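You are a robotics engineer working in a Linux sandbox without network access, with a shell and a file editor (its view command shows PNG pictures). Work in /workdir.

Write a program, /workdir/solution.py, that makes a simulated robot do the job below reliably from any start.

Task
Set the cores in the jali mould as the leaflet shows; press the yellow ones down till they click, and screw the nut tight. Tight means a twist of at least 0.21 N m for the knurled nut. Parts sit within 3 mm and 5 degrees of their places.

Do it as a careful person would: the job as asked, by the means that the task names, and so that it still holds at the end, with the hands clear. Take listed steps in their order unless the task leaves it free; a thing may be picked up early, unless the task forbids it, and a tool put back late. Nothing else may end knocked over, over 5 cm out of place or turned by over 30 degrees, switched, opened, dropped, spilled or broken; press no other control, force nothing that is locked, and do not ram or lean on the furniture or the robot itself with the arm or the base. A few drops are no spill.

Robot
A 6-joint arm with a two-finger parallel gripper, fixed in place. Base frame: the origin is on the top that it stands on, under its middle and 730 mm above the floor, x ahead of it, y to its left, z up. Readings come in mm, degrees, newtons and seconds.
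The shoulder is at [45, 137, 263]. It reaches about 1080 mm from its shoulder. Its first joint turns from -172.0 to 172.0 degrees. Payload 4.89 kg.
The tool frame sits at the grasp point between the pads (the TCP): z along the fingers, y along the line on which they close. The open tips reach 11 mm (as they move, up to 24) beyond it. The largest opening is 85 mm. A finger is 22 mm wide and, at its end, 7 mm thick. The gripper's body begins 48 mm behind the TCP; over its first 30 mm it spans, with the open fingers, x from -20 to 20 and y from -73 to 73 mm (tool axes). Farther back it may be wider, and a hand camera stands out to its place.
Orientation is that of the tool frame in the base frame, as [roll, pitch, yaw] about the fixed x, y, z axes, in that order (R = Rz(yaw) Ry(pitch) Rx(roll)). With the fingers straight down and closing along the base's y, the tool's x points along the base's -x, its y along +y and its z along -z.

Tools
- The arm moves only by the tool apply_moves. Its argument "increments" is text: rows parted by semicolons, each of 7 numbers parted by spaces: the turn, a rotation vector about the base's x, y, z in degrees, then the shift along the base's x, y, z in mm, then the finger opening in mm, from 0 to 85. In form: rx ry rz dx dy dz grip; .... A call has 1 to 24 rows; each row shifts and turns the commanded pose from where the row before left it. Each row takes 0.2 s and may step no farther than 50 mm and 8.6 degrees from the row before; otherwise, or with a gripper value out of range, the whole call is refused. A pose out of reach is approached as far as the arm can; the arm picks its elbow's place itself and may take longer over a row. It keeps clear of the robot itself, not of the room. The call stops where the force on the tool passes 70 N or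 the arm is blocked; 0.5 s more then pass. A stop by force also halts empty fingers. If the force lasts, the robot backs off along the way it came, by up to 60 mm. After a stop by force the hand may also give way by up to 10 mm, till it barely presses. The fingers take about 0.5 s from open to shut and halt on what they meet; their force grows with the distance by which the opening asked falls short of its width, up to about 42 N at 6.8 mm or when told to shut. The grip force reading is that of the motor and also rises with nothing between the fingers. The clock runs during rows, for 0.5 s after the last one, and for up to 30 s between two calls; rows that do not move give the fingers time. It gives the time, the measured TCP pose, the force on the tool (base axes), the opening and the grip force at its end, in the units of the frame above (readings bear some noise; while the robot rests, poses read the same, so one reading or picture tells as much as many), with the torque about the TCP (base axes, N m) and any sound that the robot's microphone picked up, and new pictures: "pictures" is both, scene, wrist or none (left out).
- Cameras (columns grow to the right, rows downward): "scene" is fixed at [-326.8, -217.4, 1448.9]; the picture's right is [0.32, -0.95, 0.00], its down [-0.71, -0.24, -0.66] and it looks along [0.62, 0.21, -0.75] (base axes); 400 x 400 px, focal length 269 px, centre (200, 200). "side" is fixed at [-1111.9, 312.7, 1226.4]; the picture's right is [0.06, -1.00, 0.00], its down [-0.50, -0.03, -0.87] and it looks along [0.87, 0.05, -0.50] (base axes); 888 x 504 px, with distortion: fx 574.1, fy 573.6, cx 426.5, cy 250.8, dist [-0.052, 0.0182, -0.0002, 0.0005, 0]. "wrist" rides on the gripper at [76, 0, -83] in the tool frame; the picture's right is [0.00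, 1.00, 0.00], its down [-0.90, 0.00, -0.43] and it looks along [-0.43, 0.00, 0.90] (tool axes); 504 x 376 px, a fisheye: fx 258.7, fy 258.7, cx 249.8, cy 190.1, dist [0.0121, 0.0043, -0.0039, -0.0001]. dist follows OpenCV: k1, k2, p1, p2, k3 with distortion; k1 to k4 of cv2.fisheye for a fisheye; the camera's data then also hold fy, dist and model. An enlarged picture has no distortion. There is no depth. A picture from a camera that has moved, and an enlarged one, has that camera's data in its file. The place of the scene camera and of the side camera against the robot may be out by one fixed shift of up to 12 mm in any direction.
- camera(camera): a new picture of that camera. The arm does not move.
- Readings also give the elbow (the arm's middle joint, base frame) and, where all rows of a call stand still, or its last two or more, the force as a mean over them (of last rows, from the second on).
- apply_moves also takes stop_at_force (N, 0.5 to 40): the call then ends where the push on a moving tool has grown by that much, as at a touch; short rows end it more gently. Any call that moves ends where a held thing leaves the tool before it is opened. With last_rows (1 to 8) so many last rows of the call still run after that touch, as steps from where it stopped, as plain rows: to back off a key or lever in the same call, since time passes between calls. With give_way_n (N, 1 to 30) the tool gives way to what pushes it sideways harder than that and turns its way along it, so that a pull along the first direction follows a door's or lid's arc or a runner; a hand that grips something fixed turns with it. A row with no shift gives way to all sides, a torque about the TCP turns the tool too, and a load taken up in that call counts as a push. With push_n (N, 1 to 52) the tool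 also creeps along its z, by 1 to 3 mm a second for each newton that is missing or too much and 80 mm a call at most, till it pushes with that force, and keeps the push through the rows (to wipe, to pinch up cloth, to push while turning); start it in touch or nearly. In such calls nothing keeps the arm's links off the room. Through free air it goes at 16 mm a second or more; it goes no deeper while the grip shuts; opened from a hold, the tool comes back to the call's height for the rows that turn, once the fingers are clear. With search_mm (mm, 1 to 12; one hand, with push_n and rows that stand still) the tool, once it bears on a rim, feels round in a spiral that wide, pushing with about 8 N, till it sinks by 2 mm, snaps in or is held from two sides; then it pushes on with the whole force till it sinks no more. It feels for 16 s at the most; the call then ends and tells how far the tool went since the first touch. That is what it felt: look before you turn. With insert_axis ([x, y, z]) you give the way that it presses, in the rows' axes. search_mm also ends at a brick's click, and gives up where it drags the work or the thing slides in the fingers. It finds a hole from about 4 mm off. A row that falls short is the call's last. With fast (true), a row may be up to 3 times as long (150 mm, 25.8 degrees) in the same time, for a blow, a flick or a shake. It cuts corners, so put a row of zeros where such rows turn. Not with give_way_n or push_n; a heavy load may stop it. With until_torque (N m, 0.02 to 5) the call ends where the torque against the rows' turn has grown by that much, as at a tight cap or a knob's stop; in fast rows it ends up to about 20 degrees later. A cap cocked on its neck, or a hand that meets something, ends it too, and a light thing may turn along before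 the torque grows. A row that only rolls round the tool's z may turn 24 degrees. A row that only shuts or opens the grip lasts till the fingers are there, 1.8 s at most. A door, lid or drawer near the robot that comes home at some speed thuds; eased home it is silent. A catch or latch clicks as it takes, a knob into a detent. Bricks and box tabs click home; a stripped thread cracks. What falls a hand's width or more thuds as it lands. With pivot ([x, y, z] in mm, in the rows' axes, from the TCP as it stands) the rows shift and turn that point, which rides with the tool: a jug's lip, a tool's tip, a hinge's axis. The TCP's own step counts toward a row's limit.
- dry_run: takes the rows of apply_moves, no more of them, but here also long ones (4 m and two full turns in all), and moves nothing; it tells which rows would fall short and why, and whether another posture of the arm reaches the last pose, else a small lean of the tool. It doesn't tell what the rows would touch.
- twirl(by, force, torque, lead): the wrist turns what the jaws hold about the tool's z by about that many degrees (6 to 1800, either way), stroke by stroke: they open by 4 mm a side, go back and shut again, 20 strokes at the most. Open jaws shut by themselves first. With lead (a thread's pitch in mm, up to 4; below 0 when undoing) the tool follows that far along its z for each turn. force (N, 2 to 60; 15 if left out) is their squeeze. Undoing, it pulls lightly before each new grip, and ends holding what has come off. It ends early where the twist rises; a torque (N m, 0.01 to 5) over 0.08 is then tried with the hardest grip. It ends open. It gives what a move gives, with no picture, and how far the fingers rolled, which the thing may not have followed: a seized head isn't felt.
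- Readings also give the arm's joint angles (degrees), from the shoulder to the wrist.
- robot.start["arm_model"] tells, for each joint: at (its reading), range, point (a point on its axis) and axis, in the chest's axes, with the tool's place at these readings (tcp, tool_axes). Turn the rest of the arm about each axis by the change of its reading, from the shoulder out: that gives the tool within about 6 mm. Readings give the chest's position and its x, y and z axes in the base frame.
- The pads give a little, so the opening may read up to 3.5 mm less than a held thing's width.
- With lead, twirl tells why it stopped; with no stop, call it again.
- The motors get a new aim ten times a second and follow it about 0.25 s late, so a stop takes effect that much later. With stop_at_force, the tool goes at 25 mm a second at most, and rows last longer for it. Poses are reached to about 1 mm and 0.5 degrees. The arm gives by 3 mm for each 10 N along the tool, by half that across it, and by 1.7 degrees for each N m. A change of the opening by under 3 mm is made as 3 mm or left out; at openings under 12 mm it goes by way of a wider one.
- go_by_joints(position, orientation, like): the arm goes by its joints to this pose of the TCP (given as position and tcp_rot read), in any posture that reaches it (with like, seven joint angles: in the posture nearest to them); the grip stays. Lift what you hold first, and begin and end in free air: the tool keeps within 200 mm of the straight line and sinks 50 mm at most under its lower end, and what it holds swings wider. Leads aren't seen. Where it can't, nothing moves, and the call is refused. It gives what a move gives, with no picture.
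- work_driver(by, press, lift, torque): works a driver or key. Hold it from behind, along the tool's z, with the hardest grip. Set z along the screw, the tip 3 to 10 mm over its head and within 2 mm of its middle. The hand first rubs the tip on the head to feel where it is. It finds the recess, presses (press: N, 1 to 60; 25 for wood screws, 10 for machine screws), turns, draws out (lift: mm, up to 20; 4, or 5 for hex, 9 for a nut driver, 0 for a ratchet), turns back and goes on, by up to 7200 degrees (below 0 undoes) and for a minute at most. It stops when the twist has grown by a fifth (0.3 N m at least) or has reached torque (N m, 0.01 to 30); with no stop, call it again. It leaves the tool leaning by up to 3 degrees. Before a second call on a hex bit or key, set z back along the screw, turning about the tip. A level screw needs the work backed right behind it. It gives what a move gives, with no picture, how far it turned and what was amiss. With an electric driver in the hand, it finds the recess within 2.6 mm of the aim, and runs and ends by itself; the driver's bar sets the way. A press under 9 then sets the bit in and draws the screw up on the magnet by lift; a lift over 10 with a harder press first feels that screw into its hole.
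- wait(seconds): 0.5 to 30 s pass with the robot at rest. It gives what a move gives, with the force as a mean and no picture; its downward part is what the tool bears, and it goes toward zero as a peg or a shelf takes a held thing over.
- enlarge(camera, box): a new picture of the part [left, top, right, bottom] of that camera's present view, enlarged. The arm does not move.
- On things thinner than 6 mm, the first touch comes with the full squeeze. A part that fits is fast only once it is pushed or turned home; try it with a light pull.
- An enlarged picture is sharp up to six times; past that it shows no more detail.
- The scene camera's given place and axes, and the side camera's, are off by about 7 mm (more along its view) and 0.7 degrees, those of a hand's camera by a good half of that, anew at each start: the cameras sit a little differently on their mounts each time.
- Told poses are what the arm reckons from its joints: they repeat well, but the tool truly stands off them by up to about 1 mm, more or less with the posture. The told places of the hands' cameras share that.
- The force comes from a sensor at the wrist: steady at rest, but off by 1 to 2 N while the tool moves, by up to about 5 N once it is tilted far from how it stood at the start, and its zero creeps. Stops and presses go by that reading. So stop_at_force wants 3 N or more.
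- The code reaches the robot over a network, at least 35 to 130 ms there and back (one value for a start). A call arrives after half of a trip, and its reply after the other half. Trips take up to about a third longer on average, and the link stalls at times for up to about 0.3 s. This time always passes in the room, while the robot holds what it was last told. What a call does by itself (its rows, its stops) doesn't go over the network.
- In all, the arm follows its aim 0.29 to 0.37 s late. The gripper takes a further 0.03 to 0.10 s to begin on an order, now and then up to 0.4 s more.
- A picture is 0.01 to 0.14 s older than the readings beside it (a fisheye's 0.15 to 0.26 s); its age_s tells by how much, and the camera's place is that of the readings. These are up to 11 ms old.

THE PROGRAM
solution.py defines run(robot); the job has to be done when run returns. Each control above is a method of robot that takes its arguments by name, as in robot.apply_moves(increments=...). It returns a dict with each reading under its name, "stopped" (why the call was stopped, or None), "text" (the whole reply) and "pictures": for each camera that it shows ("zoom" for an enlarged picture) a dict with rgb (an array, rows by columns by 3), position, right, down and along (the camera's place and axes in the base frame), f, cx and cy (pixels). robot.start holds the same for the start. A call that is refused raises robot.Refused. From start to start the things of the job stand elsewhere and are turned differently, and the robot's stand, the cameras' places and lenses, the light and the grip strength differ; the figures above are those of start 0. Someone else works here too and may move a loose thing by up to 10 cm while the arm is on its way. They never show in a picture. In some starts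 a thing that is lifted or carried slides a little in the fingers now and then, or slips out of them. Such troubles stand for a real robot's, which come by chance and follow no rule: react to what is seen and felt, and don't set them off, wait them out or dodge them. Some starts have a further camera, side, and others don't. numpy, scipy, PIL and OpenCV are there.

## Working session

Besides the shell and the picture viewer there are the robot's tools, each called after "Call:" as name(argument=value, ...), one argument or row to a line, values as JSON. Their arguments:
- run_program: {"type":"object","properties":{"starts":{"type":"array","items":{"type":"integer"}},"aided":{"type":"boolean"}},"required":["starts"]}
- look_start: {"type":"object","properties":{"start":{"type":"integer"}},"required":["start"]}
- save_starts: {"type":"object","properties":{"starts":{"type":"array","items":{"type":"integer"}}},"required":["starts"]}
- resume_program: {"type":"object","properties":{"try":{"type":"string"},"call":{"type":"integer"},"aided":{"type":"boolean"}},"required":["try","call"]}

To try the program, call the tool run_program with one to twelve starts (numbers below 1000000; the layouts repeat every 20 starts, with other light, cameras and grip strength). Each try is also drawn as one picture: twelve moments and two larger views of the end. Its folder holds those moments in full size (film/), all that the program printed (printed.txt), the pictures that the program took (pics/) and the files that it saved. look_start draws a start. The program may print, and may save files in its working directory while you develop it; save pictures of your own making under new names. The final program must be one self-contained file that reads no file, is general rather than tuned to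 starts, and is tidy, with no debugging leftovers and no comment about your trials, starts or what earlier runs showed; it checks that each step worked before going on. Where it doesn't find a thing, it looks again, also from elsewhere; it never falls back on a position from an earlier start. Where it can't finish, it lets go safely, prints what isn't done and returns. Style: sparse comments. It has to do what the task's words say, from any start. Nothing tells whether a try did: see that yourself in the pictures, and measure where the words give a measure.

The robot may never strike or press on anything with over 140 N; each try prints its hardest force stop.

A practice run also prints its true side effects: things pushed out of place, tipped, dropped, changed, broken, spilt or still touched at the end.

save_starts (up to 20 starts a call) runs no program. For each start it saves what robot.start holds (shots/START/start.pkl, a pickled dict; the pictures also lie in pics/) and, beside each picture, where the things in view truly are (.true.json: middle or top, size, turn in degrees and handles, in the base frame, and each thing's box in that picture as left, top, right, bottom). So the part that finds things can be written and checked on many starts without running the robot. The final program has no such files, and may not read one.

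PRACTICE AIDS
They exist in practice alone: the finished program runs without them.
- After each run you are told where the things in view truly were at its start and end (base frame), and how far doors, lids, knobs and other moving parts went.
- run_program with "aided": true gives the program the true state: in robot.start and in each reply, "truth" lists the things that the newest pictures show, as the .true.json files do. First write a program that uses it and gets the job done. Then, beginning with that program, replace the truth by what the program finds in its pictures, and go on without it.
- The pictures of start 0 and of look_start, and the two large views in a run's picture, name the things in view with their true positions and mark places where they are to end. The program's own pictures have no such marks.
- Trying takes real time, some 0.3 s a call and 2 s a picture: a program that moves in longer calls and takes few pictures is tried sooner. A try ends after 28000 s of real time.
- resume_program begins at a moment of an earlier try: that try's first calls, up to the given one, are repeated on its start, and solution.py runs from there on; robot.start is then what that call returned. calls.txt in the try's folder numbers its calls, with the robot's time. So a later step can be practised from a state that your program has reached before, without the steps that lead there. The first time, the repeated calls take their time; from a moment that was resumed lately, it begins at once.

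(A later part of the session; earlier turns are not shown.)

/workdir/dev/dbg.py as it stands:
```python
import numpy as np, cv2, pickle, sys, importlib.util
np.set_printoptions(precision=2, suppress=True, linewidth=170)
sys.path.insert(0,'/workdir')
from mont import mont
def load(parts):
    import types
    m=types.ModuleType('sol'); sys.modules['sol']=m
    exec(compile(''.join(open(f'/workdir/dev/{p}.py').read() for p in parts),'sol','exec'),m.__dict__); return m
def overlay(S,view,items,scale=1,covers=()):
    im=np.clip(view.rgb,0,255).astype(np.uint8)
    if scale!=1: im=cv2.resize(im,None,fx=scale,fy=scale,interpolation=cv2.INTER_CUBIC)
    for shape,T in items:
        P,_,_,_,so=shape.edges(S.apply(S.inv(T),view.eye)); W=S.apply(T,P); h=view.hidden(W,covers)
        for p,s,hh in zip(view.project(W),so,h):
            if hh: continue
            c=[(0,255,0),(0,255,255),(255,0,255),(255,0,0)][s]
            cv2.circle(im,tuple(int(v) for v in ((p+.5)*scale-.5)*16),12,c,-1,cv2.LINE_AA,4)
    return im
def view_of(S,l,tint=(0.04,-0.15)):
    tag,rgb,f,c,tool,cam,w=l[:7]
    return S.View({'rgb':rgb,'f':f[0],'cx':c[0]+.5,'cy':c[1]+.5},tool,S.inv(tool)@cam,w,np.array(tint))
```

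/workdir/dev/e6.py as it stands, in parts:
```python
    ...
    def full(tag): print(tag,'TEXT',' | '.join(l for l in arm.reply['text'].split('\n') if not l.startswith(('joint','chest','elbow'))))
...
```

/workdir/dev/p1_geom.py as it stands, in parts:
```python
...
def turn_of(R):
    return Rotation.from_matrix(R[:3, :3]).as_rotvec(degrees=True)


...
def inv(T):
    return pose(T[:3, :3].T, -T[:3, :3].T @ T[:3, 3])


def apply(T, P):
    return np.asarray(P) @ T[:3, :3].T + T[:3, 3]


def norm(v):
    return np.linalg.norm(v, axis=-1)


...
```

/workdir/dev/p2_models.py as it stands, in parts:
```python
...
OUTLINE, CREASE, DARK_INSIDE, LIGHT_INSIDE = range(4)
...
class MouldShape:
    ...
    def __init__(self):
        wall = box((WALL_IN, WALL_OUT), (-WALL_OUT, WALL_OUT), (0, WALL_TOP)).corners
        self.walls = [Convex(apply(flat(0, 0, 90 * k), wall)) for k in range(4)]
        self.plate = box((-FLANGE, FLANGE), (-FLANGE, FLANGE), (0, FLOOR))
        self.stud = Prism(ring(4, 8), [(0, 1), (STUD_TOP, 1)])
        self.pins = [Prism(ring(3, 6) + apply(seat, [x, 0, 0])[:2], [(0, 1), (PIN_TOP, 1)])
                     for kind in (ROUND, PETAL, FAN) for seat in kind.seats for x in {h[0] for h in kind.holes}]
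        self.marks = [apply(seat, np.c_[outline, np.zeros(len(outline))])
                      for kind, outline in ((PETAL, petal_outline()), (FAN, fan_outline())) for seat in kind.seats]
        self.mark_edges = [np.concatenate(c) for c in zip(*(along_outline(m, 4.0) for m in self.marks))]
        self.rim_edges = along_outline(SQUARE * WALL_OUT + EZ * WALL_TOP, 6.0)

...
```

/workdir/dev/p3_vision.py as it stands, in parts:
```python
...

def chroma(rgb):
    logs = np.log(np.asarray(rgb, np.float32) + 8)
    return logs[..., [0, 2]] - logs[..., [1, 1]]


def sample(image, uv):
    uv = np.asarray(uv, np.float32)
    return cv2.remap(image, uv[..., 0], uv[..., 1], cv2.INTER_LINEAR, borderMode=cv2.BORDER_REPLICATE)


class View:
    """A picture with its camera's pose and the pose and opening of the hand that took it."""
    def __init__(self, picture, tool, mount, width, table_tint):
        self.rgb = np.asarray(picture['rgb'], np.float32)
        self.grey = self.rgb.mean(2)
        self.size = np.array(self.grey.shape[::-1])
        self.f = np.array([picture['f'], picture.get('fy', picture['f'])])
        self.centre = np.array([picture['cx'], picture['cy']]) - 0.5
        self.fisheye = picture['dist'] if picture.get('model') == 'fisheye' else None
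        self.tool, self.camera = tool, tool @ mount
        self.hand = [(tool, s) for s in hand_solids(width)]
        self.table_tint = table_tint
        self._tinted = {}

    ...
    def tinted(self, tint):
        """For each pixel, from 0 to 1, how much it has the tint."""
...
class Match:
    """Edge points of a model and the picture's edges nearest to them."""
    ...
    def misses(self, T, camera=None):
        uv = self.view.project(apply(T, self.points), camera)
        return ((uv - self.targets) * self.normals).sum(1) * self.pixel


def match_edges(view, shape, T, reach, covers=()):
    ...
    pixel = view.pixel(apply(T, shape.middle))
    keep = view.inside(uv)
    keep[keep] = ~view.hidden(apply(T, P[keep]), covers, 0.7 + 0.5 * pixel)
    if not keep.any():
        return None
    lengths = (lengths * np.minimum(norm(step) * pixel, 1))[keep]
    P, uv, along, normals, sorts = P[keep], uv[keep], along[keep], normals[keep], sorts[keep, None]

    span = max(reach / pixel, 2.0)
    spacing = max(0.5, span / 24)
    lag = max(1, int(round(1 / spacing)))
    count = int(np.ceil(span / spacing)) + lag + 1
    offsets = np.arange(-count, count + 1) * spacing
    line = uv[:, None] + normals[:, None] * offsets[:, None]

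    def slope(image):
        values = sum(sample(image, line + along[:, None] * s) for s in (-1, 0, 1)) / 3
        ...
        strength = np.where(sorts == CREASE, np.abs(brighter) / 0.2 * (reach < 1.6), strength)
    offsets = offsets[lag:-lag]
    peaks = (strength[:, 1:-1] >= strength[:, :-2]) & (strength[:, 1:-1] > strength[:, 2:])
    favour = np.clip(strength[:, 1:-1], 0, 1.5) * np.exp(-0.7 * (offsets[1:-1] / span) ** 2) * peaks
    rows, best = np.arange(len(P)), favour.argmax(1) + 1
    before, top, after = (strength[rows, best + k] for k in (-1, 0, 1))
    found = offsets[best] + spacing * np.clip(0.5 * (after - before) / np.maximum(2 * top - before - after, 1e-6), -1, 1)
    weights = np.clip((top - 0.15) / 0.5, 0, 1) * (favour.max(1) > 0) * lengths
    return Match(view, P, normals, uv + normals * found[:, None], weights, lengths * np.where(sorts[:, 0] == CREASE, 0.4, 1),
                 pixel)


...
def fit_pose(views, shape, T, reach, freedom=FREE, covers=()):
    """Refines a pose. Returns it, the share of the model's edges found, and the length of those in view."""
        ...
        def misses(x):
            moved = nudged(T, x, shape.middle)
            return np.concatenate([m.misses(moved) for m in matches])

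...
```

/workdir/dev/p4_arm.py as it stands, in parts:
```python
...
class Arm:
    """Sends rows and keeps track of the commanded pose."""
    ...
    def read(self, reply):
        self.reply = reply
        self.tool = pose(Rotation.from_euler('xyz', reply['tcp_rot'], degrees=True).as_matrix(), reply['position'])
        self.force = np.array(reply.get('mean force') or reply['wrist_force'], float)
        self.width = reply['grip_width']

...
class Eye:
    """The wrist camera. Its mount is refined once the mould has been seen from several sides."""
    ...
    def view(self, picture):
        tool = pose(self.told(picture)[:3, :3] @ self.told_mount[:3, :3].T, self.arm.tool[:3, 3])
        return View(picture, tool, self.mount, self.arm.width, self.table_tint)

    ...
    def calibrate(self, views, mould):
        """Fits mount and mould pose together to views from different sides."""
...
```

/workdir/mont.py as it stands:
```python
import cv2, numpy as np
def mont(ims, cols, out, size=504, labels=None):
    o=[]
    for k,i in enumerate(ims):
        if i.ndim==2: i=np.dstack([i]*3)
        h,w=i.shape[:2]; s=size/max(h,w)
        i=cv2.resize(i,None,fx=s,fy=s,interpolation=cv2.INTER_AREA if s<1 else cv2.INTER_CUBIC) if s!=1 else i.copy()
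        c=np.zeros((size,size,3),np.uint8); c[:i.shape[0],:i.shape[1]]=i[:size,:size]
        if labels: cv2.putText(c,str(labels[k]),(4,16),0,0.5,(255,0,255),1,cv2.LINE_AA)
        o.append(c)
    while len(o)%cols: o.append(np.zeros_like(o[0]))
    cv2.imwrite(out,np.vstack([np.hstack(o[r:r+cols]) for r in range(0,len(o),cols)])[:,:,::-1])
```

Call:
run_program(
  starts=[0,1,2,3,4,5,6,7,8,9],
  aided=true,
)

```text
start 0: the program ran to its end; ended at 42 s after 21 calls; force stops 0; side effects: none; picture: runs/012_start0/film.png
truly, at the start (base frame, mm): petal core middle [689.0, -191.0, 29.0], turned -84.0 degrees; petal core middle [732.0, -395.0, 29.0], turned 122.0 degrees; petal core middle [864.0, -441.0, 29.0], turned 77.0 degrees; petal core middle [839.0, -139.0, 29.0], turned -90.0 degrees; fan core middle [281.0, -470.0, 29.0], turned -85.0 degrees; fan core middle [476.0, -91.0, 29.0], turned 176.0 degrees; fan core middle [185.0, -466.0, 29.0], turned -51.0 degrees; fan core middle [283.0, -316.0, 29.0], turned -158.0 degrees; centre core middle [267.0, -231.0, 26.0], turned 127.0 degrees; small round core middle [774.0, -262.0, 12.0], turned 61.0 degrees; small round core middle [760.0, -525.0, 12.0], turned 54.0 degrees; small round core middle [849.0, -343.0, 12.0], turned -136.0 degrees; small round core middle [768.0, -80.0, 12.0], turned 159.0 degrees; knurled nut middle [310.0, -389.0, 8.0], turned 154.0 degrees
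truly, at the end (base frame, mm): petal core middle [689.0, -191.0, 29.0], turned -84.0 degrees; petal core middle [732.0, -395.0, 29.0], turned 122.0 degrees; petal core middle [864.0, -441.0, 29.0], turned 77.0 degrees; petal core middle [839.0, -139.0, 29.0], turned -90.0 degrees; fan core middle [281.0, -470.0, 29.0], turned -85.0 degrees; fan core middle [476.0, -91.0, 29.0], turned 176.0 degrees; fan core middle [185.0, -466.0, 29.0], turned -51.0 degrees; fan core middle [283.0, -316.0, 29.0], turned -158.0 degrees; centre core middle [267.0, -231.0, 26.0], turned 127.0 degrees; small round core middle [774.0, -262.0, 12.0], turned 61.0 degrees; small round core middle [760.0, -525.0, 12.0], turned 54.0 degrees; small round core middle [849.0, -343.0, 12.0], turned -136.0 degrees; small round core middle [768.0, -80.0, 12.0], turned 159.0 degrees; knurled nut middle [310.0, -389.0, 8.0], turned 154.0 degrees; jali mould middle [500.0, -340.0, 37.0], turned 180.0 degrees; leaflet middle [522.0, -672.0, 133.0], turned -179.0 degrees
[ 500.35 -339.85   -0.28] [ 0.05 -0.06  0.03] [ 82.07   0.9  -92.25] [-20.56 -20.33  88.22] [np.float64(0.98), np.float64(0.99), np.float64(0.99), np.float64(0.99), np.float64(0.95), np.float64(0.94), np.float64(0.94)]

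start 1: the program ran to its end; ended at 42 s after 20 calls; force stops 0; side effects: none; picture: runs/012_start1/film.png
truly, at the start (base frame, mm): petal core middle [589.0, -133.0, 29.0], turned 54.0 degrees; petal core middle [765.0, -70.0, 29.0], turned -53.0 degrees; petal core middle [769.0, -393.0, 29.0], turned 175.0 degrees; petal core middle [934.0, -243.0, 29.0], turned 21.0 degrees; fan core middle [351.0, -157.0, 29.0], turned 100.0 degrees; fan core middle [324.0, -508.0, 29.0], turned 76.0 degrees; fan core middle [240.0, -437.0, 29.0], turned 25.0 degrees; fan core middle [437.0, -522.0, 29.0], turned 17.0 degrees; centre core middle [337.0, -401.0, 26.0], turned -71.0 degrees; small round core middle [904.0, -358.0, 12.0], turned 142.0 degrees; small round core middle [794.0, -301.0, 12.0], turned 76.0 degrees; small round core middle [777.0, -218.0, 12.0], turned -115.0 degrees; small round core middle [774.0, -503.0, 12.0], turned -15.0 degrees; knurled nut middle [203.0, -276.0, 8.0], turned 110.0 degrees; jali mould middle [550.0, -340.0, 37.0], turned 180.0 degrees; leaflet middle [554.0, -671.0, 133.0], turned -179.0 degrees
truly, at the end (base frame, mm): petal core middle [589.0, -133.0, 29.0], turned 54.0 degrees; petal core middle [765.0, -70.0, 29.0], turned -53.0 degrees; petal core middle [769.0, -393.0, 29.0], turned 175.0 degrees; petal core middle [934.0, -243.0, 29.0], turned 21.0 degrees; fan core middle [351.0, -157.0, 29.0], turned 100.0 degrees; fan core middle [324.0, -508.0, 29.0], turned 76.0 degrees; fan core middle [240.0, -437.0, 29.0], turned 25.0 degrees; fan core middle [437.0, -522.0, 29.0], turned 17.0 degrees; centre core middle [337.0, -401.0, 26.0], turned -71.0 degrees; small round core middle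 [794.0, -301.0, 12.0], turned 76.0 degrees; small round core middle [777.0, -218.0, 12.0], turned -115.0 degrees; small round core middle [774.0, -503.0, 12.0], turned -15.0 degrees; knurled nut middle [203.0, -276.0, 8.0], turned 110.0 degrees; jali mould middle [550.0, -340.0, 37.0], turned 180.0 degrees; leaflet middle [554.0, -671.0, 133.0], turned -179.0 degrees
[ 550.18 -339.44    0.6 ] [0.01 0.05 0.27] [ 77.53   0.58 -80.47] [-19.93 -19.86  87.9 ] [np.float64(0.99), np.float64(0.99), np.float64(0.98), np.float64(0.99), np.float64(0.93), np.float64(0.92), np.float64(0.93)]

start 2: the program ran to its end; ended at 39 s after 20 calls; force stops 0; side effects: none; picture: runs/012_start2/film.png
truly, at the start (base frame, mm): petal core middle [710.0, -61.0, 29.0], turned 89.0 degrees; petal core middle [940.0, -228.0, 29.0], turned 110.0 degrees; petal core middle [818.0, -200.0, 29.0], turned -142.0 degrees; petal core middle [780.0, -396.0, 29.0], turned -164.0 degrees; fan core middle [168.0, -396.0, 29.0], turned 58.0 degrees; fan core middle [444.0, -517.0, 29.0], turned 168.0 degrees; fan core middle [391.0, -92.0, 29.0], turned 100.0 degrees; fan core middle [323.0, -261.0, 29.0], turned 75.0 degrees; centre core middle [352.0, -443.0, 26.0], turned -18.0 degrees; small round core middle [872.0, -429.0, 12.0], turned -68.0 degrees; small round core middle [752.0, -491.0, 12.0], turned 5.0 degrees; small round core middle [608.0, -68.0, 12.0], turned 10.0 degrees; knurled nut middle [325.0, -347.0, 8.0], turned 112.0 degrees; jali mould middle [550.0, -340.0, 37.0], turned 180.0 degrees
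truly, at the end (base frame, mm): petal core middle [710.0, -61.0, 29.0], turned 89.0 degrees; petal core middle [940.0, -228.0, 29.0], turned 110.0 degrees; petal core middle [818.0, -200.0, 29.0], turned -142.0 degrees; petal core middle [780.0, -396.0, 29.0], turned -164.0 degrees; fan core middle [168.0, -396.0, 29.0], turned 58.0 degrees; fan core middle [444.0, -517.0, 29.0], turned 168.0 degrees; fan core middle [391.0, -92.0, 29.0], turned 100.0 degrees; fan core middle [323.0, -261.0, 29.0], turned 75.0 degrees; centre core middle [352.0, -443.0, 26.0], turned -18.0 degrees; small round core middle [872.0, -429.0, 12.0], turned -68.0 degrees; small round core middle [752.0, -491.0, 12.0], turned 5.0 degrees; small round core middle [608.0, -68.0, 12.0], turned 10.0 degrees; knurled nut middle [325.0, -347.0, 8.0], turned 112.0 degrees; jali mould middle [550.0, -340.0, 37.0], turned 180.0 degrees; leaflet middle [580.0, -663.0, 133.0], turned 180.0 degrees
[ 549.95 -340.42    0.16] [-0.01  0.02 -0.12] [ 76.9   -2.18 -87.02] [-20.   -20.37  88.57] [np.float64(0.98), np.float64(1.0), np.float64(0.99), np.float64(0.99), np.float64(0.95), np.float64(0.93), np.float64(0.97)]

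start 3: the program ran to its end; ended at 42 s after 20 calls; force stops 0; side effects: none; picture: runs/012_start3/film.png
truly, at the start (base frame, mm): petal core middle [579.0, -121.0, 29.0], turned 74.0 degrees; petal core middle [941.0, -330.0, 29.0], turned 107.0 degrees; petal core middle [866.0, -487.0, 29.0], turned 92.0 degrees; petal core middle [737.0, -487.0, 29.0], turned 92.0 degrees; fan core middle [260.0, -239.0, 29.0], turned -176.0 degrees; fan core middle [270.0, -323.0, 29.0], turned 27.0 degrees; fan core middle [301.0, -422.0, 29.0], turned 55.0 degrees; fan core middle [331.0, -527.0, 29.0], turned 163.0 degrees; centre core middle [94.0, -435.0, 26.0], turned -133.0 degrees; small round core middle [847.0, -130.0, 12.0], turned 173.0 degrees; small round core middle [715.0, -330.0, 12.0], turned 139.0 degrees; small round core middle [768.0, -153.0, 12.0], turned -144.0 degrees; small round core middle [802.0, -334.0, 12.0], turned -20.0 degrees; knurled nut middle [312.0, -130.0, 8.0], turned -23.0 degrees; jali mould middle [500.0, -340.0, 37.0], turned -180.0 degrees; leaflet middle [515.0, -670.0, 133.0], turned -179.0 degrees
truly, at the end (base frame, mm): petal core middle [579.0, -121.0, 29.0], turned 74.0 degrees; petal core middle [941.0, -330.0, 29.0], turned 107.0 degrees; petal core middle [866.0, -487.0, 29.0], turned 92.0 degrees; petal core middle [737.0, -487.0, 29.0], turned 92.0 degrees; fan core middle [260.0, -239.0, 29.0], turned -176.0 degrees; fan core middle [270.0, -323.0, 29.0], turned 27.0 degrees; fan core middle [301.0, -422.0, 29.0], turned 55.0 degrees; fan core middle [331.0, -527.0, 29.0], turned 163.0 degrees; centre core middle [94.0, -435.0, 26.0], turned -133.0 degrees; small round core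 middle [847.0, -130.0, 12.0], turned 173.0 degrees; small round core middle [715.0, -330.0, 12.0], turned 139.0 degrees; small round core middle [802.0, -334.0, 12.0], turned -20.0 degrees; knurled nut middle [312.0, -130.0, 8.0], turned -23.0 degrees; jali mould middle [500.0, -340.0, 37.0], turned -180.0 degrees; leaflet middle [515.0, -670.0, 133.0], turned -179.0 degrees
[ 499.92 -339.52    0.51] [-0.14 -0.1   0.96] [ 75.86  -0.9  -82.51] [-19.43 -19.9   87.3 ] [np.float64(0.77), np.float64(0.8), np.float64(0.74), np.float64(0.83), np.float64(0.66), np.float64(0.62), np.float64(0.59)]

start 4: the program ran to its end; ended at 38 s after 20 calls; force stops 0; side effects: none; picture: runs/012_start4/film.png
truly, at the start (base frame, mm): petal core middle [750.0, -296.0, 29.0], turned -2.0 degrees; petal core middle [551.0, -78.0, 29.0], turned 28.0 degrees; petal core middle [875.0, -435.0, 29.0], turned -40.0 degrees; petal core middle [736.0, -405.0, 29.0], turned 178.0 degrees; fan core middle [284.0, -123.0, 29.0], turned 115.0 degrees; fan core middle [148.0, -427.0, 29.0], turned 43.0 degrees; fan core middle [316.0, -469.0, 29.0], turned 13.0 degrees; centre core middle [243.0, -285.0, 26.0], turned -114.0 degrees; small round core middle [736.0, -166.0, 12.0], turned -139.0 degrees; small round core middle [876.0, -193.0, 12.0], turned 161.0 degrees; small round core middle [945.0, -262.0, 12.0], turned 44.0 degrees; small round core middle [953.0, -319.0, 12.0], turned -162.0 degrees; knurled nut middle [249.0, -381.0, 8.0], turned -176.0 degrees; jali mould middle [500.0, -290.0, 37.0], turned 180.0 degrees
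truly, at the end (base frame, mm): petal core middle [750.0, -296.0, 29.0], turned -2.0 degrees; petal core middle [551.0, -78.0, 29.0], turned 28.0 degrees; petal core middle [875.0, -435.0, 29.0], turned -40.0 degrees; petal core middle [736.0, -405.0, 29.0], turned 178.0 degrees; fan core middle [99.0, -278.0, 29.0], turned 122.0 degrees; fan core middle [284.0, -123.0, 29.0], turned 115.0 degrees; fan core middle [316.0, -469.0, 29.0], turned 13.0 degrees; centre core middle [243.0, -285.0, 26.0], turned -114.0 degrees; knurled nut middle [249.0, -381.0, 8.0], turned -176.0 degrees; jali mould middle [500.0, -290.0, 37.0], turned 180.0 degrees; leaflet middle [568.0, -612.0, 133.0], turned 180.0 degrees
[ 500.05 -290.22    1.12] [-0.02 -0.03  0.22] [ 77.15  -2.8  -93.45] [-20.08 -20.69  88.19] [np.float64(0.98), np.float64(1.0), np.float64(0.99), np.float64(0.98), np.float64(0.95), np.float64(0.92), np.float64(0.92)]

start 5: the program ran to its end; ended at 38 s after 20 calls; force stops 0; side effects: none; picture: runs/012_start5/film.png
truly, at the start (base frame, mm): petal core middle [364.0, -113.0, 29.0], turned -175.0 degrees; petal core middle [714.0, -261.0, 29.0], turned -128.0 degrees; petal core middle [754.0, -383.0, 29.0], turned 10.0 degrees; petal core middle [764.0, -491.0, 29.0], turned 56.0 degrees; fan core middle [267.0, -385.0, 29.0], turned -53.0 degrees; fan core middle [233.0, -313.0, 29.0], turned -179.0 degrees; fan core middle [134.0, -367.0, 29.0], turned -81.0 degrees; fan core middle [291.0, -479.0, 29.0], turned 48.0 degrees; centre core middle [279.0, -220.0, 26.0], turned -83.0 degrees; small round core middle [885.0, -449.0, 12.0], turned -165.0 degrees; small round core middle [757.0, -143.0, 12.0], turned 107.0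 degrees; small round core middle [910.0, -219.0, 12.0], turned 141.0 degrees; small round core middle [941.0, -366.0, 12.0], turned 9.0 degrees; knurled nut middle [214.0, -575.0, 8.0], turned 103.0 degrees; jali mould middle [500.0, -340.0, 37.0], turned 180.0 degrees
truly, at the end (base frame, mm): petal core middle [364.0, -113.0, 29.0], turned -175.0 degrees; petal core middle [714.0, -261.0, 29.0], turned -128.0 degrees; petal core middle [754.0, -383.0, 29.0], turned 10.0 degrees; petal core middle [764.0, -491.0, 29.0], turned 56.0 degrees; fan core middle [267.0, -385.0, 29.0], turned -53.0 degrees; fan core middle [233.0, -313.0, 29.0], turned -179.0 degrees; fan core middle [134.0, -367.0, 29.0], turned -81.0 degrees; fan core middle [291.0, -479.0, 29.0], turned 48.0 degrees; centre core middle [279.0, -220.0, 26.0], turned -83.0 degrees; small round core middle [885.0, -449.0, 12.0], turned -165.0 degrees; small round core middle [910.0, -219.0, 12.0], turned 141.0 degrees; small round core middle [941.0, -366.0, 12.0], turned 9.0 degrees; knurled nut middle [214.0, -575.0, 8.0], turned 103.0 degrees; jali mould middle [500.0, -340.0, 37.0], turned 180.0 degrees; leaflet middle [474.0, -666.0, 133.0], turned -178.0 degrees
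[ 501.07 -340.8    -0.04] [-0.04 -0.15  0.43] [ 76.54  -0.59 -87.23] [-20.48 -19.96  87.96] [np.float64(0.77), np.float64(0.9), np.float64(0.76), np.float64(0.91), np.float64(0.73), np.float64(0.74), np.float64(0.71)]

start 6: the program ran to its end; ended at 40 s after 20 calls; force stops 0; side effects: none; picture: runs/012_start6/film.png
truly, at the start (base frame, mm): petal core middle [587.0, -111.0, 29.0], turned 19.0 degrees; petal core middle [727.0, -431.0, 29.0], turned 121.0 degrees; petal core middle [839.0, -262.0, 29.0], turned -98.0 degrees; petal core middle [919.0, -435.0, 29.0], turned 157.0 degrees; fan core middle [295.0, -432.0, 29.0], turned -93.0 degrees; fan core middle [125.0, -494.0, 29.0], turned -68.0 degrees; fan core middle [394.0, -126.0, 29.0], turned 154.0 degrees; fan core middle [287.0, -304.0, 29.0], turned 10.0 degrees; centre core middle [259.0, -181.0, 26.0], turned 106.0 degrees; small round core middle [705.0, -298.0, 12.0], turned 35.0 degrees; small round core middle [671.0, -130.0, 12.0], turned 88.0 degrees; small round core middle [819.0, -119.0, 12.0], turned 8.0 degrees; knurled nut middle [298.0, -110.0, 8.0], turned 30.0 degrees; jali mould middle [500.0, -340.0, 37.0], turned 180.0 degrees; leaflet middle [493.0, -661.0, 133.0], turned 177.0 degrees
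truly, at the end (base frame, mm): petal core middle [587.0, -111.0, 29.0], turned 19.0 degrees; petal core middle [727.0, -431.0, 29.0], turned 121.0 degrees; petal core middle [839.0, -262.0, 29.0], turned -98.0 degrees; petal core middle [919.0, -435.0, 29.0], turned 157.0 degrees; fan core middle [295.0, -432.0, 29.0], turned -93.0 degrees; fan core middle [125.0, -494.0, 29.0], turned -68.0 degrees; fan core middle [394.0, -126.0, 29.0], turned 154.0 degrees; fan core middle [287.0, -304.0, 29.0], turned 10.0 degrees; centre core middle [259.0, -181.0, 26.0], turned 106.0 degrees; small round core middle [705.0, -298.0, 12.0], turned 35.0 degrees; small round core middle [671.0, -130.0, 12.0], turned 88.0 degrees; small round core middle [586.0, -519.0, 12.0], turned 179.0 degrees; knurled nut middle [298.0, -110.0, 8.0], turned 30.0 degrees; jali mould middle [500.0, -340.0, 37.0], turned 180.0 degrees; leaflet middle [493.0, -661.0, 133.0], turned 177.0 degrees
[ 498.87 -338.7     1.19] [0.18 0.22 0.39] [ 79.63   0.25 -82.54] [-20.08 -19.73  88.22] [np.float64(0.98), np.float64(0.96), np.float64(0.98), np.float64(0.99), np.float64(0.93), np.float64(0.93), np.float64(0.96)]

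start 7: the program ran to its end; ended at 38 s after 20 calls; force stops 0; side effects: none; picture: runs/012_start7/film.png
truly, at the start (base frame, mm): petal core middle [845.0, -158.0, 29.0], turned -28.0 degrees; petal core middle [945.0, -360.0, 29.0], turned 69.0 degrees; petal core middle [926.0, -484.0, 29.0], turned -167.0 degrees; petal core middle [770.0, -489.0, 29.0], turned 78.0 degrees; fan core middle [429.0, -89.0, 29.0], turned 70.0 degrees; fan core middle [274.0, -497.0, 29.0], turned -69.0 degrees; fan core middle [335.0, -366.0, 29.0], turned 37.0 degrees; fan core middle [363.0, -240.0, 29.0], turned -84.0 degrees; centre core middle [245.0, -312.0, 26.0], turned -41.0 degrees; small round core middle [864.0, -330.0, 12.0], turned 101.0 degrees; small round core middle [944.0, -244.0, 12.0], turned -122.0 degrees; small round core middle [821.0, -241.0, 12.0], turned 180.0 degrees; small round core middle [696.0, -95.0, 12.0], turned -34.0 degrees; knurled nut middle [367.0, -510.0, 8.0], turned -130.0 degrees
truly, at the end (base frame, mm): petal core middle [845.0, -158.0, 29.0], turned -28.0 degrees; petal core middle [945.0, -360.0, 29.0], turned 69.0 degrees; petal core middle [926.0, -484.0, 29.0], turned -167.0 degrees; petal core middle [770.0, -489.0, 29.0], turned 78.0 degrees; fan core middle [429.0, -89.0, 29.0], turned 70.0 degrees; fan core middle [274.0, -497.0, 29.0], turned -69.0 degrees; fan core middle [335.0, -366.0, 29.0], turned 37.0 degrees; fan core middle [363.0, -240.0, 29.0], turned -84.0 degrees; centre core middle [245.0, -312.0, 26.0], turned -41.0 degrees; small round core middle [864.0, -330.0, 12.0], turned 101.0 degrees; small round core middle [944.0, -244.0, 12.0], turned -122.0 degrees; small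 round core middle [821.0, -241.0, 12.0], turned 180.0 degrees; small round core middle [696.0, -95.0, 12.0], turned -34.0 degrees; knurled nut middle [367.0, -510.0, 8.0], turned -130.0 degrees; jali mould middle [550.0, -340.0, 37.0], turned 180.0 degrees; leaflet middle [552.0, -668.0, 133.0], turned 178.0 degrees
[ 549.77 -339.82    0.89] [-0.01  0.01  0.52] [ 83.86   0.76 -90.76] [-19.61 -20.34  87.84] [np.float64(0.93), np.float64(0.91), np.float64(0.85), np.float64(0.91), np.float64(0.73), np.float64(0.76), np.float64(0.77)]

start 8: the program ran to its end; ended at 39 s after 20 calls; force stops 0; side effects: none; picture: runs/012_start8/film.png
truly, at the start (base frame, mm): petal core middle [766.0, -119.0, 29.0], turned -106.0 degrees; petal core middle [767.0, -365.0, 29.0], turned -169.0 degrees; petal core middle [959.0, -214.0, 29.0], turned -152.0 degrees; petal core middle [747.0, -526.0, 29.0], turned 91.0 degrees; fan core middle [322.0, -224.0, 29.0], turned 130.0 degrees; fan core middle [458.0, -98.0, 29.0], turned 45.0 degrees; fan core middle [305.0, -389.0, 29.0], turned 161.0 degrees; fan core middle [322.0, -463.0, 29.0], turned -27.0 degrees; centre core middle [142.0, -449.0, 26.0], turned -71.0 degrees; small round core middle [874.0, -489.0, 12.0], turned 154.0 degrees; small round core middle [899.0, -413.0, 12.0], turned 125.0 degrees; small round core middle [765.0, -282.0, 12.0], turned -157.0 degrees; small round core middle [856.0, -198.0, 12.0], turned 94.0 degrees; knurled nut middle [354.0, -140.0, 8.0], turned -132.0 degrees; jali mould middle [550.0, -340.0, 37.0], turned 180.0 degrees
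truly, at the end (base frame, mm): petal core middle [766.0, -119.0, 29.0], turned -106.0 degrees; petal core middle [767.0, -365.0, 29.0], turned -169.0 degrees; petal core middle [959.0, -214.0, 29.0], turned -152.0 degrees; petal core middle [747.0, -526.0, 29.0], turned 91.0 degrees; fan core middle [322.0, -224.0, 29.0], turned 130.0 degrees; fan core middle [458.0, -98.0, 29.0], turned 45.0 degrees; fan core middle [305.0, -389.0, 29.0], turned 161.0 degrees; fan core middle [322.0, -463.0, 29.0], turned -27.0 degrees; centre core middle [142.0, -449.0, 26.0], turned -71.0 degrees; small round core middle [874.0, -489.0, 12.0], turned 154.0 degrees; small round core middle [899.0, -413.0, 12.0], turned 125.0 degrees; small round core middle [765.0, -282.0, 12.0], turned -157.0 degrees; small round core middle [856.0, -198.0, 12.0], turned 94.0 degrees; knurled nut middle [354.0, -140.0, 8.0], turned -132.0 degrees; jali mould middle [550.0, -340.0, 37.0], turned 180.0 degrees; leaflet middle [463.0, -664.0, 133.0], turned -179.0 degrees
[ 550.66 -339.98    0.28] [ 0.   -0.01  0.06] [ 78.03   3.38 -79.56] [-20.19 -19.82  88.8 ] [np.float64(0.99), np.float64(0.99), np.float64(0.99), np.float64(0.98), np.float64(0.94), np.float64(0.92), np.float64(0.9)]

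start 9: the program ran to its end; ended at 39 s after 20 calls; force stops 0; side effects: none; picture: runs/012_start9/film.png
truly, at the start (base frame, mm): petal core middle [770.0, -258.0, 29.0], turned 118.0 degrees; petal core middle [684.0, -450.0, 29.0], turned 47.0 degrees; petal core middle [793.0, -630.0, 29.0], turned 13.0 degrees; petal core middle [584.0, -574.0, 29.0], turned -115.0 degrees; fan core middle [334.0, -106.0, 29.0], turned -34.0 degrees; fan core middle [364.0, -10.0, 29.0], turned 17.0 degrees; fan core middle [628.0, -90.0, 29.0], turned 11.0 degrees; fan core middle [587.0, 71.0, 29.0], turned 33.0 degrees; centre core middle [498.0, 0.0, 26.0], turned 138.0 degrees; small round core middle [823.0, -170.0, 12.0], turned -109.0 degrees; small round core middle [666.0, -666.0, 12.0], turned 146.0 degrees; small round core middle [796.0, -386.0, 12.0], turned -62.0 degrees; small round core middle [716.0, -562.0, 12.0], turned 64.0 degrees; knurled nut middle [451.0, 135.0, 8.0], turned -140.0 degrees; jali mould middle [502.0, -276.0, 37.0], turned 135.0 degrees; leaflet middle [270.0, -512.0, 133.0], turned 135.0 degrees
truly, at the end (base frame, mm): petal core middle [770.0, -258.0, 29.0], turned 118.0 degrees; petal core middle [684.0, -450.0, 29.0], turned 47.0 degrees; petal core middle [793.0, -630.0, 29.0], turned 13.0 degrees; petal core middle [584.0, -574.0, 29.0], turned -115.0 degrees; fan core middle [334.0, -106.0, 29.0], turned -34.0 degrees; fan core middle [364.0, -10.0, 29.0], turned 17.0 degrees; fan core middle [628.0, -90.0, 29.0], turned 11.0 degrees; fan core middle [587.0, 71.0, 29.0], turned 33.0 degrees; centre core middle [498.0, 0.0, 26.0], turned 138.0 degrees; small round core middle [823.0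, -170.0, 12.0], turned -109.0 degrees; small round core middle [666.0, -666.0, 12.0], turned 146.0 degrees; small round core middle [796.0, -386.0, 12.0], turned -62.0 degrees; small round core middle [716.0, -562.0, 12.0], turned 64.0 degrees; knurled nut middle [451.0, 135.0, 8.0], turned -140.0 degrees; jali mould middle [502.0, -276.0, 37.0], turned 135.0 degrees; leaflet middle [270.0, -512.0, 133.0], turned 135.0 degrees
[ 502.47 -275.92    0.11] [-0.19 -0.13 44.88] [ 72.86   0.04 -79.59] [-19.57 -20.16  88.24] [np.float64(0.94), np.float64(0.93), np.float64(0.84), np.float64(0.91), np.float64(0.81), np.float64(0.84), np.float64(0.83)]
```

```bash
ls /workdir/runs
```

```text
002_start9
003_start1
004_start1
005_start0
006_start1
007_start12
008_start1
009_start1
010_start1
011_start1
012_start0
012_start1
012_start2
012_start3
012_start4
012_start5
012_start6
012_start7
012_start8
012_start9
```

```bash
cd /workdir && cat >> dev/dbg.py <<'E'
def view_of(S,l,tint=(0.04,-0.15),mount=None):
    tag,rgb,f,c,tool,cam,w=l[:7]
    p={'rgb':rgb,'f':f[0],'fy':f[1],'cx':c[0]+.5,'cy':c[1]+.5}
    if rgb.shape[:2]==(376,504) and len(l)>7 and l[7] is not None and np.ndim(l[7])==1: p.update(model='fisheye',dist=l[7])
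    return S.View(p,tool,S.inv(tool)@cam if mount is None else mount,w,np.array(tint))
E
cat > dev/t9.py <<'E'
from dbg import *
S=load(['p1_geom','p2_models','p3_vision','p4_arm','p5_find'])
ims=[]
for s in (3,7,4):
    L,M,X=pickle.load(open(f'/workdir/runs/012_start{s}/log.pkl','rb'))
    V=[view_of(S,l,mount=X) for l in L if l[0]=='cal']
    for v in V:
        T,q,n=S.fit_pose([v],S.MOULD,M,4); print(s,T[:3,3]-M[:3,3],S.turn_of(T@S.inv(M)),round(q,2),S.apply(S.inv(v.camera),T[:3,3])-S.apply(S.inv(v.camera),M[:3,3]))
    ims+=[overlay(S,V[i],[(S.MOULD,M)],1.5) for i in (4,6)]
mont(ims[:4],2,'/workdir/m.png',756)
E
cd dev; python3 t9.py
```

```text
3 [ 0.32 -0.21  0.99] [ 1.07  0.42 -0.09] 0.68 [ 0.17  0.12 -1.04]
3 [0.47 0.09 1.03] [ 0.23  1.34 -0.05] 0.65 [ 0.45  0.3  -0.99]
3 [-0.09  0.64  0.82] [-1.06 -0.17 -0.08] 0.65 [ 0.62  0.21 -0.82]
3 [-0.41 -0.17  1.29] [ 0.15 -1.14 -0.05] 0.66 [ 0.38  0.37 -1.26]
3 [ 0.   -0.28 -0.14] [-0.17 -0.64 -0.08] 0.6 [-0.07 -0.3   0.09]
3 [-0.38 -0.14 -0.05] [-0.59 -0.5  -0.15] 0.62 [-0.38 -0.1  -0.1 ]
3 [-0.07 -0.38 -1.11] [0.84 0.   0.28] 0.54 [ 0.35 -0.3   1.08]
7 [ 0.11 -0.24  1.26] [ 0.35 -0.03 -0.05] 0.81 [ 0.21  0.43 -1.19]
7 [0.29 0.15 1.36] [ 0.14  0.91 -0.05] 0.73 [ 0.26  0.44 -1.3 ]
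7 [-0.25  0.52  0.48] [-1.07 -0.12 -0.07] 0.72 [ 0.5  -0.04 -0.56]
7 [-0.09 -0.18  1.08] [ 0.   -0.8  -0.06] 0.77 [ 0.07  0.29 -1.05]
7 [ 0.16 -0.1  -0.1 ] [-0.4  -0.64 -0.12] 0.63 [-0.13 -0.07  0.15]
7 [-0.15  0.28  0.01] [ 0.15 -0.42  0.1 ] 0.65 [ 0.08 -0.2  -0.23]
7 [-0.14 -0.09 -0.87] [ 0.52 -0.21  0.26] 0.6 [ 0.04 -0.23  0.85]
4 [ 0.17 -0.11  0.84] [0.   0.06 0.01] 0.98 [ 0.09  0.21 -0.83]
4 [0.06 0.15 1.05] [-0.04  0.03 -0.01] 0.99 [ 0.05  0.32 -1.01]
4 [-0.22  0.06  0.33] [-0.31 -0.14 -0.02] 0.98 [ 0.05 -0.06 -0.39]
4 [0.11 0.02 0.77] [ 0.01 -0.05 -0.02] 0.98 [-0.12  0.37 -0.68]
4 [ 0.02 -0.02 -0.1 ] [-0.17 -0.24 -0.04] 0.92 [ 0.02 -0.04  0.09]
4 [-0.31  0.18  0.79] [-0.13 -0.09 -0.02] 0.9 [-0.02  0.39 -0.78]
4 [ 0.09 -0.11 -0.28] [0.43 0.08 0.  ] 0.95 [ 0.13 -0.16  0.24]
```

View /workdir/m.png

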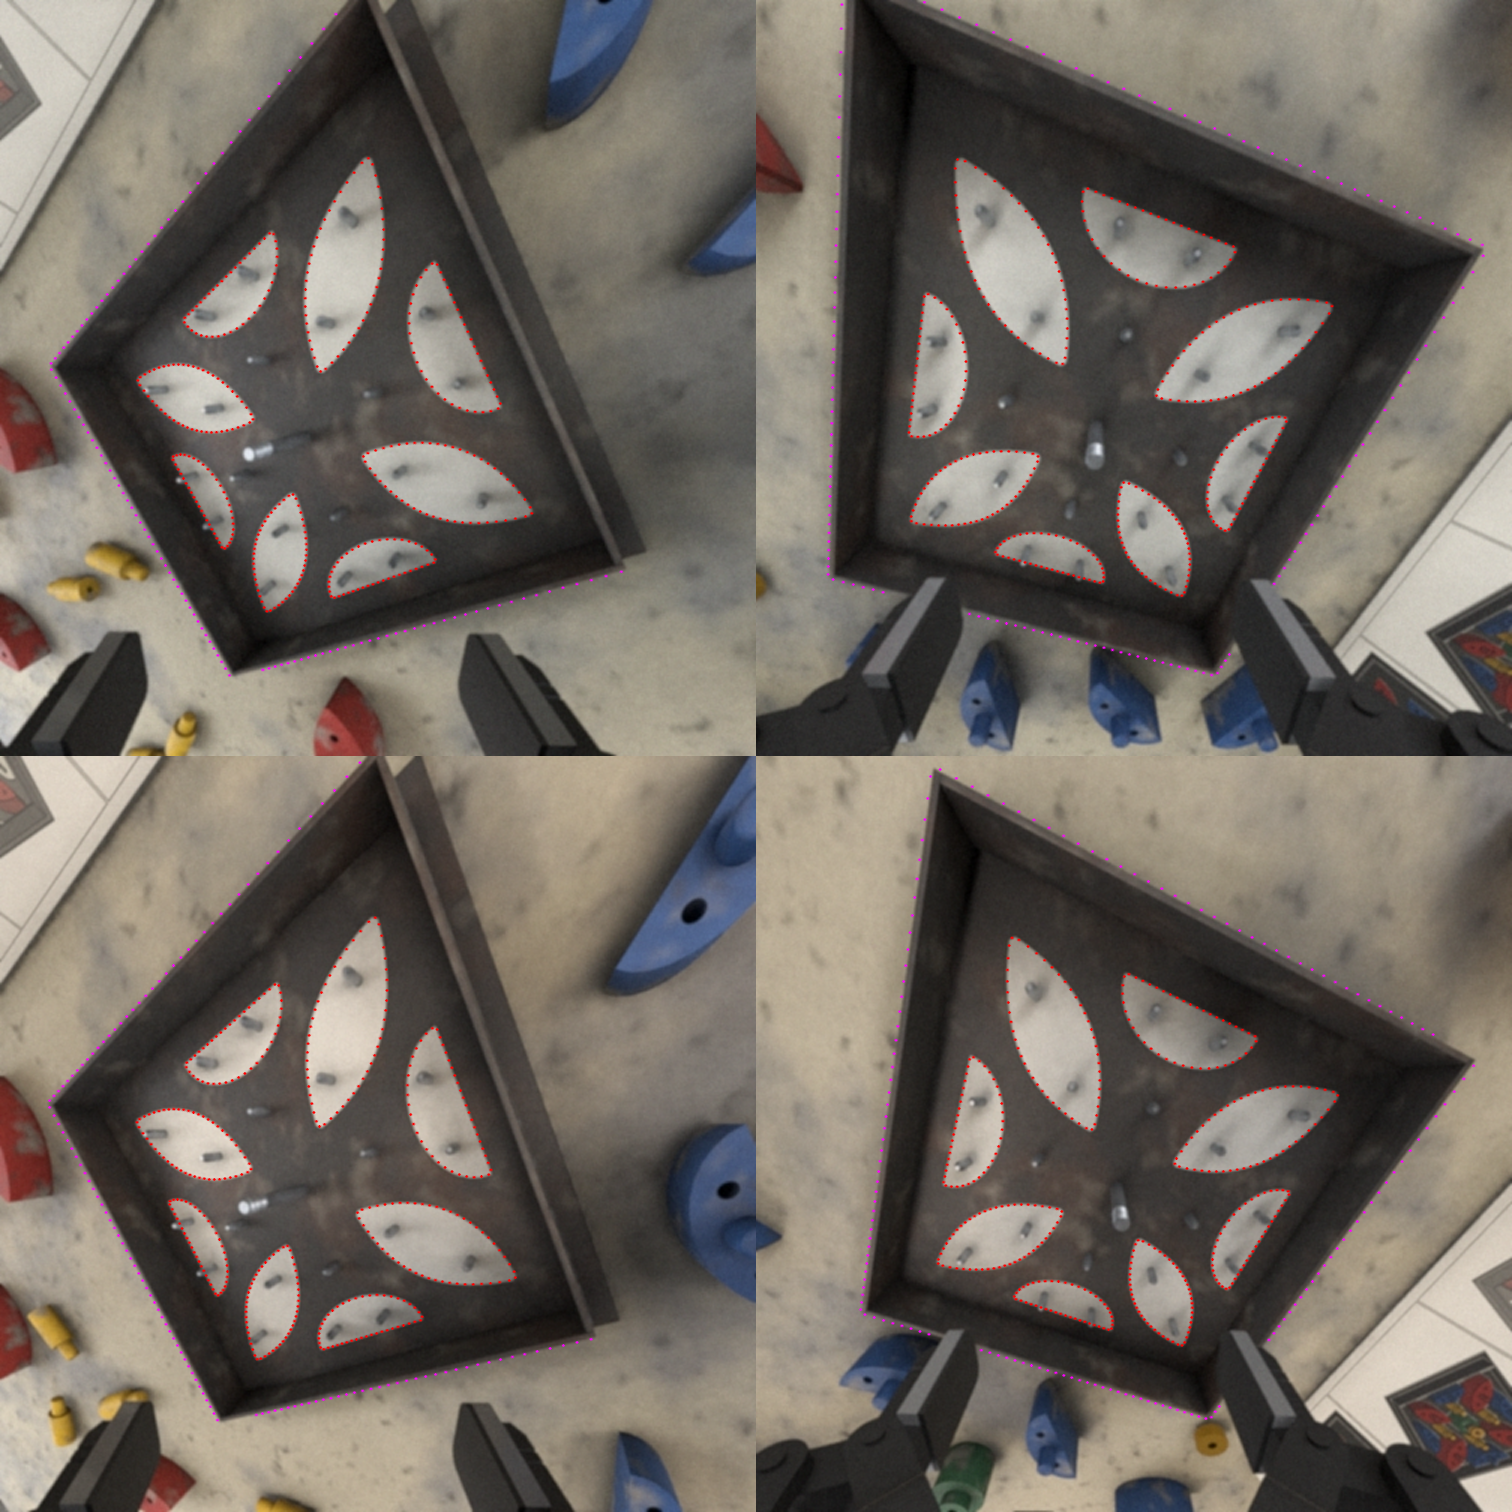

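```bash
cd /workdir && python3 - <<'E'
s=open('dev/p3_vision.py').read()
s=s.replace("""        self.grey = self.rgb.mean(2)
""","""        self.grey, self.light = self.rgb.mean(2), (self.rgb / 255) ** GAMMA
""")
s=s.replace("""def chroma(rgb):""","""GAMMA = 2.2


def chroma(rgb):""")
old=s[s.index("    span = max(reach / pixel, 2.0)"):s.index("    return Match(")]
new='''    span = max(reach / pixel, 2.5)
    spacing = max(0.5, span / 24)
    lag = max(1, int(round(1.5 / spacing)))
    count = int(np.ceil(span / spacing)) + 2 * lag + 1
    offsets = np.arange(-count, count + 1) * spacing
    line = uv[:, None] + normals[:, None] * offsets[:, None]

    def slope(image):
        values = sum(sample(image, line + along[:, None] * s) for s in (-1.5, 0, 1.5)) / 3
        return values[:, 2 * lag:] - values[:, :-2 * lag], values[:, 2 * lag:] + values[:, :-2 * lag]

    change, level = slope(view.rgb)
    level = level.mean(2) + 30
    brighter, contrast = 2 * change.mean(2) / level, 2 * norm(change) / np.sqrt(3) / level
    strength = np.where(sorts == DARK_INSIDE, brighter, np.where(sorts == LIGHT_INSIDE, -brighter, 0.0)) / 0.35
    if shape.tint:
        fading = -slope(view.tinted(shape.tint))[0]
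        strength = np.where(sorts == OUTLINE, 1.5 * fading + contrast * np.where(fading > -0.02, 2.5, 0), strength)
        strength = np.where(sorts == CREASE, np.abs(brighter) / 0.2 * (reach < 1.6), strength)
    offsets = offsets[lag:-lag]
    peaks = (strength >= np.roll(strength, 1, 1)) & (strength > np.roll(strength, -1, 1))
    favour = np.clip(strength, 0, 1.5) * np.exp(-0.7 * (offsets / span) ** 2) * peaks * (np.abs(offsets) < span)
    rows, best = np.arange(len(P)), favour.argmax(1)
    weights = np.clip((strength[rows, best] - 0.15) / 0.5, 0, 1) * (favour.max(1) > 0) * lengths

    # Blur spreads light evenly, so the edge itself is placed on linear values.
    steep = norm(slope(view.light)[0])
    best = 1 + (steep * (np.abs(offsets - offsets[best, None]) < (lag + 0.5) * spacing))[:, 1:-1].argmax(1)
    before, top, after = (steep[rows, best + k] for k in (-1, 0, 1))
    found = offsets[best] + spacing * np.clip(0.5 * (after - before) / np.maximum(2 * top - before - after, 1e-9), -1, 1)
'''
s=s.replace(old,new)
open('dev/p3_vision.py','w').write(s)
E
cat > dev/t9.py <<'E'
from dbg import *
S=load(['p1_geom','p2_models','p3_vision','p4_arm','p5_find'])
for g in (2.2,1.8,2.6):
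  S.GAMMA=g; print('gamma',g)
  for s in range(10):
    L,M,X=pickle.load(open(f'/workdir/runs/012_start{s}/log.pkl','rb'))
    class R: start=pickle.load(open(f'/workdir/shots/{s}/start.pkl','rb'))
    eye=S.Eye(S.Arm(R)); V=[view_of(S,l) for l in L if l[0]=='cal']
    M=eye.calibrate(V,M); ms=[S.match_edges(v,S.MOULD,M,0.5) for v in V]
    F=[S.fit_pose([v],S.MOULD,M,2) for v in V]
    print(s,M[:3,3],S.turn_of(M),eye.mount[:3,3],np.array([f[1] for f in F]).mean().round(2),'bias px',np.array([np.median(m.misses(M)[:-40])/m.pixel for m in ms])[[0,4,6]],'spread',np.std([f[0][:3,3] for f in F],0))
E
cd dev; python3 t9.py
```

```text
gamma 2.2
0 [ 500.34 -339.85   -0.32] [ 0.06 -0.05  0.  ] [ 82.04   0.91 -92.27] 0.97 bias px [-0.34 -0.3  -0.3 ] spread [0.11 0.13 0.22]
1 [ 550.2  -339.43    0.54] [0.01 0.1  0.12] [ 77.53   0.61 -80.62] 0.97 bias px [-0.25 -0.17 -0.19] spread [0.09 0.1  0.23]
2 [ 549.94 -340.42    0.1 ] [ 0.    0.02 -0.18] [ 76.89  -2.21 -86.9 ] 0.96 bias px [-0.38 -0.34 -0.32] spread [0.14 0.13 0.22]
3 [ 499.9  -339.48    0.57] [-0.05  0.08  0.43] [ 75.86  -0.92 -83.39] 0.96 bias px [-0.15 -0.07 -0.02] spread [0.16 0.17 0.15]
4 [ 500.04 -290.23    1.07] [-0.05  0.03  0.07] [ 77.15  -2.77 -93.61] 0.98 bias px [-0.25 -0.18 -0.17] spread [0.1  0.07 0.25]
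5 [ 501.05 -340.81    0.  ] [-0.09 -0.11 -0.02] [ 76.79  -0.45 -87.89] 0.97 bias px [-0.11 -0.11 -0.08] spread [0.24 0.1  0.27]
6 [ 498.86 -338.69    1.14] [0.18 0.21 0.29] [ 79.61   0.26 -82.5 ] 0.96 bias px [-0.34 -0.28 -0.32] spread [0.18 0.15 0.38]
7 [ 549.69 -339.82    0.83] [-0.04  0.09  0.14] [ 84.1    1.   -91.31] 0.97 bias px [-0.12 -0.08 -0.08] spread [0.11 0.09 0.16]
8 [ 550.69 -339.96    0.25] [-0.    0.05 -0.11] [ 78.05   3.45 -79.73] 0.97 bias px [-0.22 -0.17 -0.15] spread [0.09 0.11 0.24]
9 [ 502.52 -275.92    0.02] [-0.04 -0.01 44.97] [ 72.78   0.09 -80.04] 0.95 bias px [-0.1  -0.11 -0.1 ] spread [0.07 0.03 0.16]
gamma 1.8
0 [ 500.35 -339.85   -0.31] [ 0.06 -0.06  0.01] [ 82.04   0.91 -92.29] 0.97 bias px [-0.33 -0.28 -0.29] spread [0.1  0.12 0.21]
1 [ 550.2  -339.43    0.54] [0.01 0.09 0.11] [ 77.53   0.61 -80.6 ] 0.97 bias px [-0.26 -0.19 -0.21] spread [0.09 0.11 0.24]
2 [ 549.94 -340.42    0.12] [-0.    0.02 -0.17] [ 76.89  -2.2  -86.93] 0.96 bias px [-0.36 -0.32 -0.31] spread [0.14 0.12 0.22]
3 [ 499.9  -339.48    0.57] [-0.05  0.07  0.47] [ 75.86  -0.93 -83.31] 0.96 bias px [-0.21 -0.15 -0.1 ] spread [0.17 0.16 0.19]
4 [ 500.04 -290.23    1.07] [-0.05  0.02  0.08] [ 77.15  -2.77 -93.59] 0.97 bias px [-0.26 -0.19 -0.18] spread [0.11 0.07 0.26]
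5 [ 501.05 -340.81    0.01] [-0.09 -0.13  0.01] [ 76.77  -0.46 -87.84] 0.97 bias px [-0.16 -0.16 -0.15] spread [0.25 0.1  0.28]
6 [ 498.87 -338.69    1.15] [0.19 0.22 0.32] [ 79.61   0.26 -82.51] 0.96 bias px [-0.33 -0.27 -0.31] spread [0.19 0.14 0.36]
7 [ 549.69 -339.82    0.82] [-0.04  0.08  0.15] [ 84.09   1.   -91.25] 0.97 bias px [-0.18 -0.15 -0.14] spread [0.13 0.11 0.21]
8 [ 550.69 -339.97    0.25] [-0.01  0.04 -0.11] [ 78.04   3.45 -79.71] 0.97 bias px [-0.24 -0.18 -0.17] spread [0.09 0.11 0.25]
9 [ 502.52 -275.92    0.01] [-0.04 -0.01 44.95] [ 72.78   0.08 -79.97] 0.94 bias px [-0.16 -0.17 -0.16] spread [0.08 0.04 0.2 ]
gamma 2.6
0 [ 500.34 -339.84   -0.33] [ 0.06 -0.04 -0.  ] [ 82.03   0.91 -92.26] 0.97 bias px [-0.35 -0.31 -0.31] spread [0.11 0.13 0.24]
1 [ 550.2  -339.43    0.54] [0.01 0.1  0.12] [ 77.53   0.61 -80.64] 0.97 bias px [-0.23 -0.15 -0.17] spread [0.08 0.1  0.23]
2 [ 549.94 -340.42    0.08] [ 0.    0.02 -0.19] [ 76.9   -2.21 -86.89] 0.95 bias px [-0.4  -0.35 -0.34] spread [0.15 0.14 0.21]
3 [ 499.9  -339.48    0.56] [-0.05  0.09  0.4 ] [ 75.87  -0.92 -83.44] 0.97 bias px [-0.08  0.    0.04] spread [0.15 0.17 0.13]
4 [ 500.04 -290.24    1.07] [-0.05  0.04  0.07] [ 77.15  -2.77 -93.63] 0.98 bias px [-0.24 -0.16 -0.16] spread [0.1  0.07 0.25]
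5 [ 501.05 -340.81    0.  ] [-0.1  -0.11 -0.04] [ 76.8   -0.44 -87.94] 0.97 bias px [-0.06 -0.08 -0.01] spread [0.24 0.1  0.27]
6 [ 498.86 -338.69    1.13] [0.18 0.22 0.3 ] [ 79.61   0.26 -82.49] 0.96 bias px [-0.36 -0.29 -0.33] spread [0.18 0.15 0.39]
7 [ 549.69 -339.82    0.83] [-0.04  0.09  0.12] [ 84.11   1.01 -91.36] 0.98 bias px [-0.06 -0.02 -0.01] spread [0.1  0.08 0.12]
8 [ 550.69 -339.96    0.25] [-0.    0.05 -0.11] [ 78.05   3.45 -79.75] 0.97 bias px [-0.2  -0.15 -0.12] spread [0.08 0.1  0.23]
9 [ 502.53 -275.92    0.03] [-0.04 -0.01 44.99] [ 72.78   0.08 -80.11] 0.95 bias px [-0.04 -0.06 -0.04] spread [0.07 0.03 0.15]
```

```bash
cd /workdir && sed -i 's/; print(M\[:3,3\],turn_of(M),eye.mount.*$//' dev/e7.py && python3 - <<'E'
s=open('dev/p2_models.py').read()
s=s.replace("np.c_[outline, np.zeros(len(outline))]","np.c_[outline, np.full(len(outline), 0.3)]")
open('dev/p2_models.py','w').write(s)
E
cat dev/p1_geom.py dev/p2_models.py dev/p3_vision.py dev/p4_arm.py dev/p5_find.py dev/e7.py > solution.py
```

```text
(no output)
```

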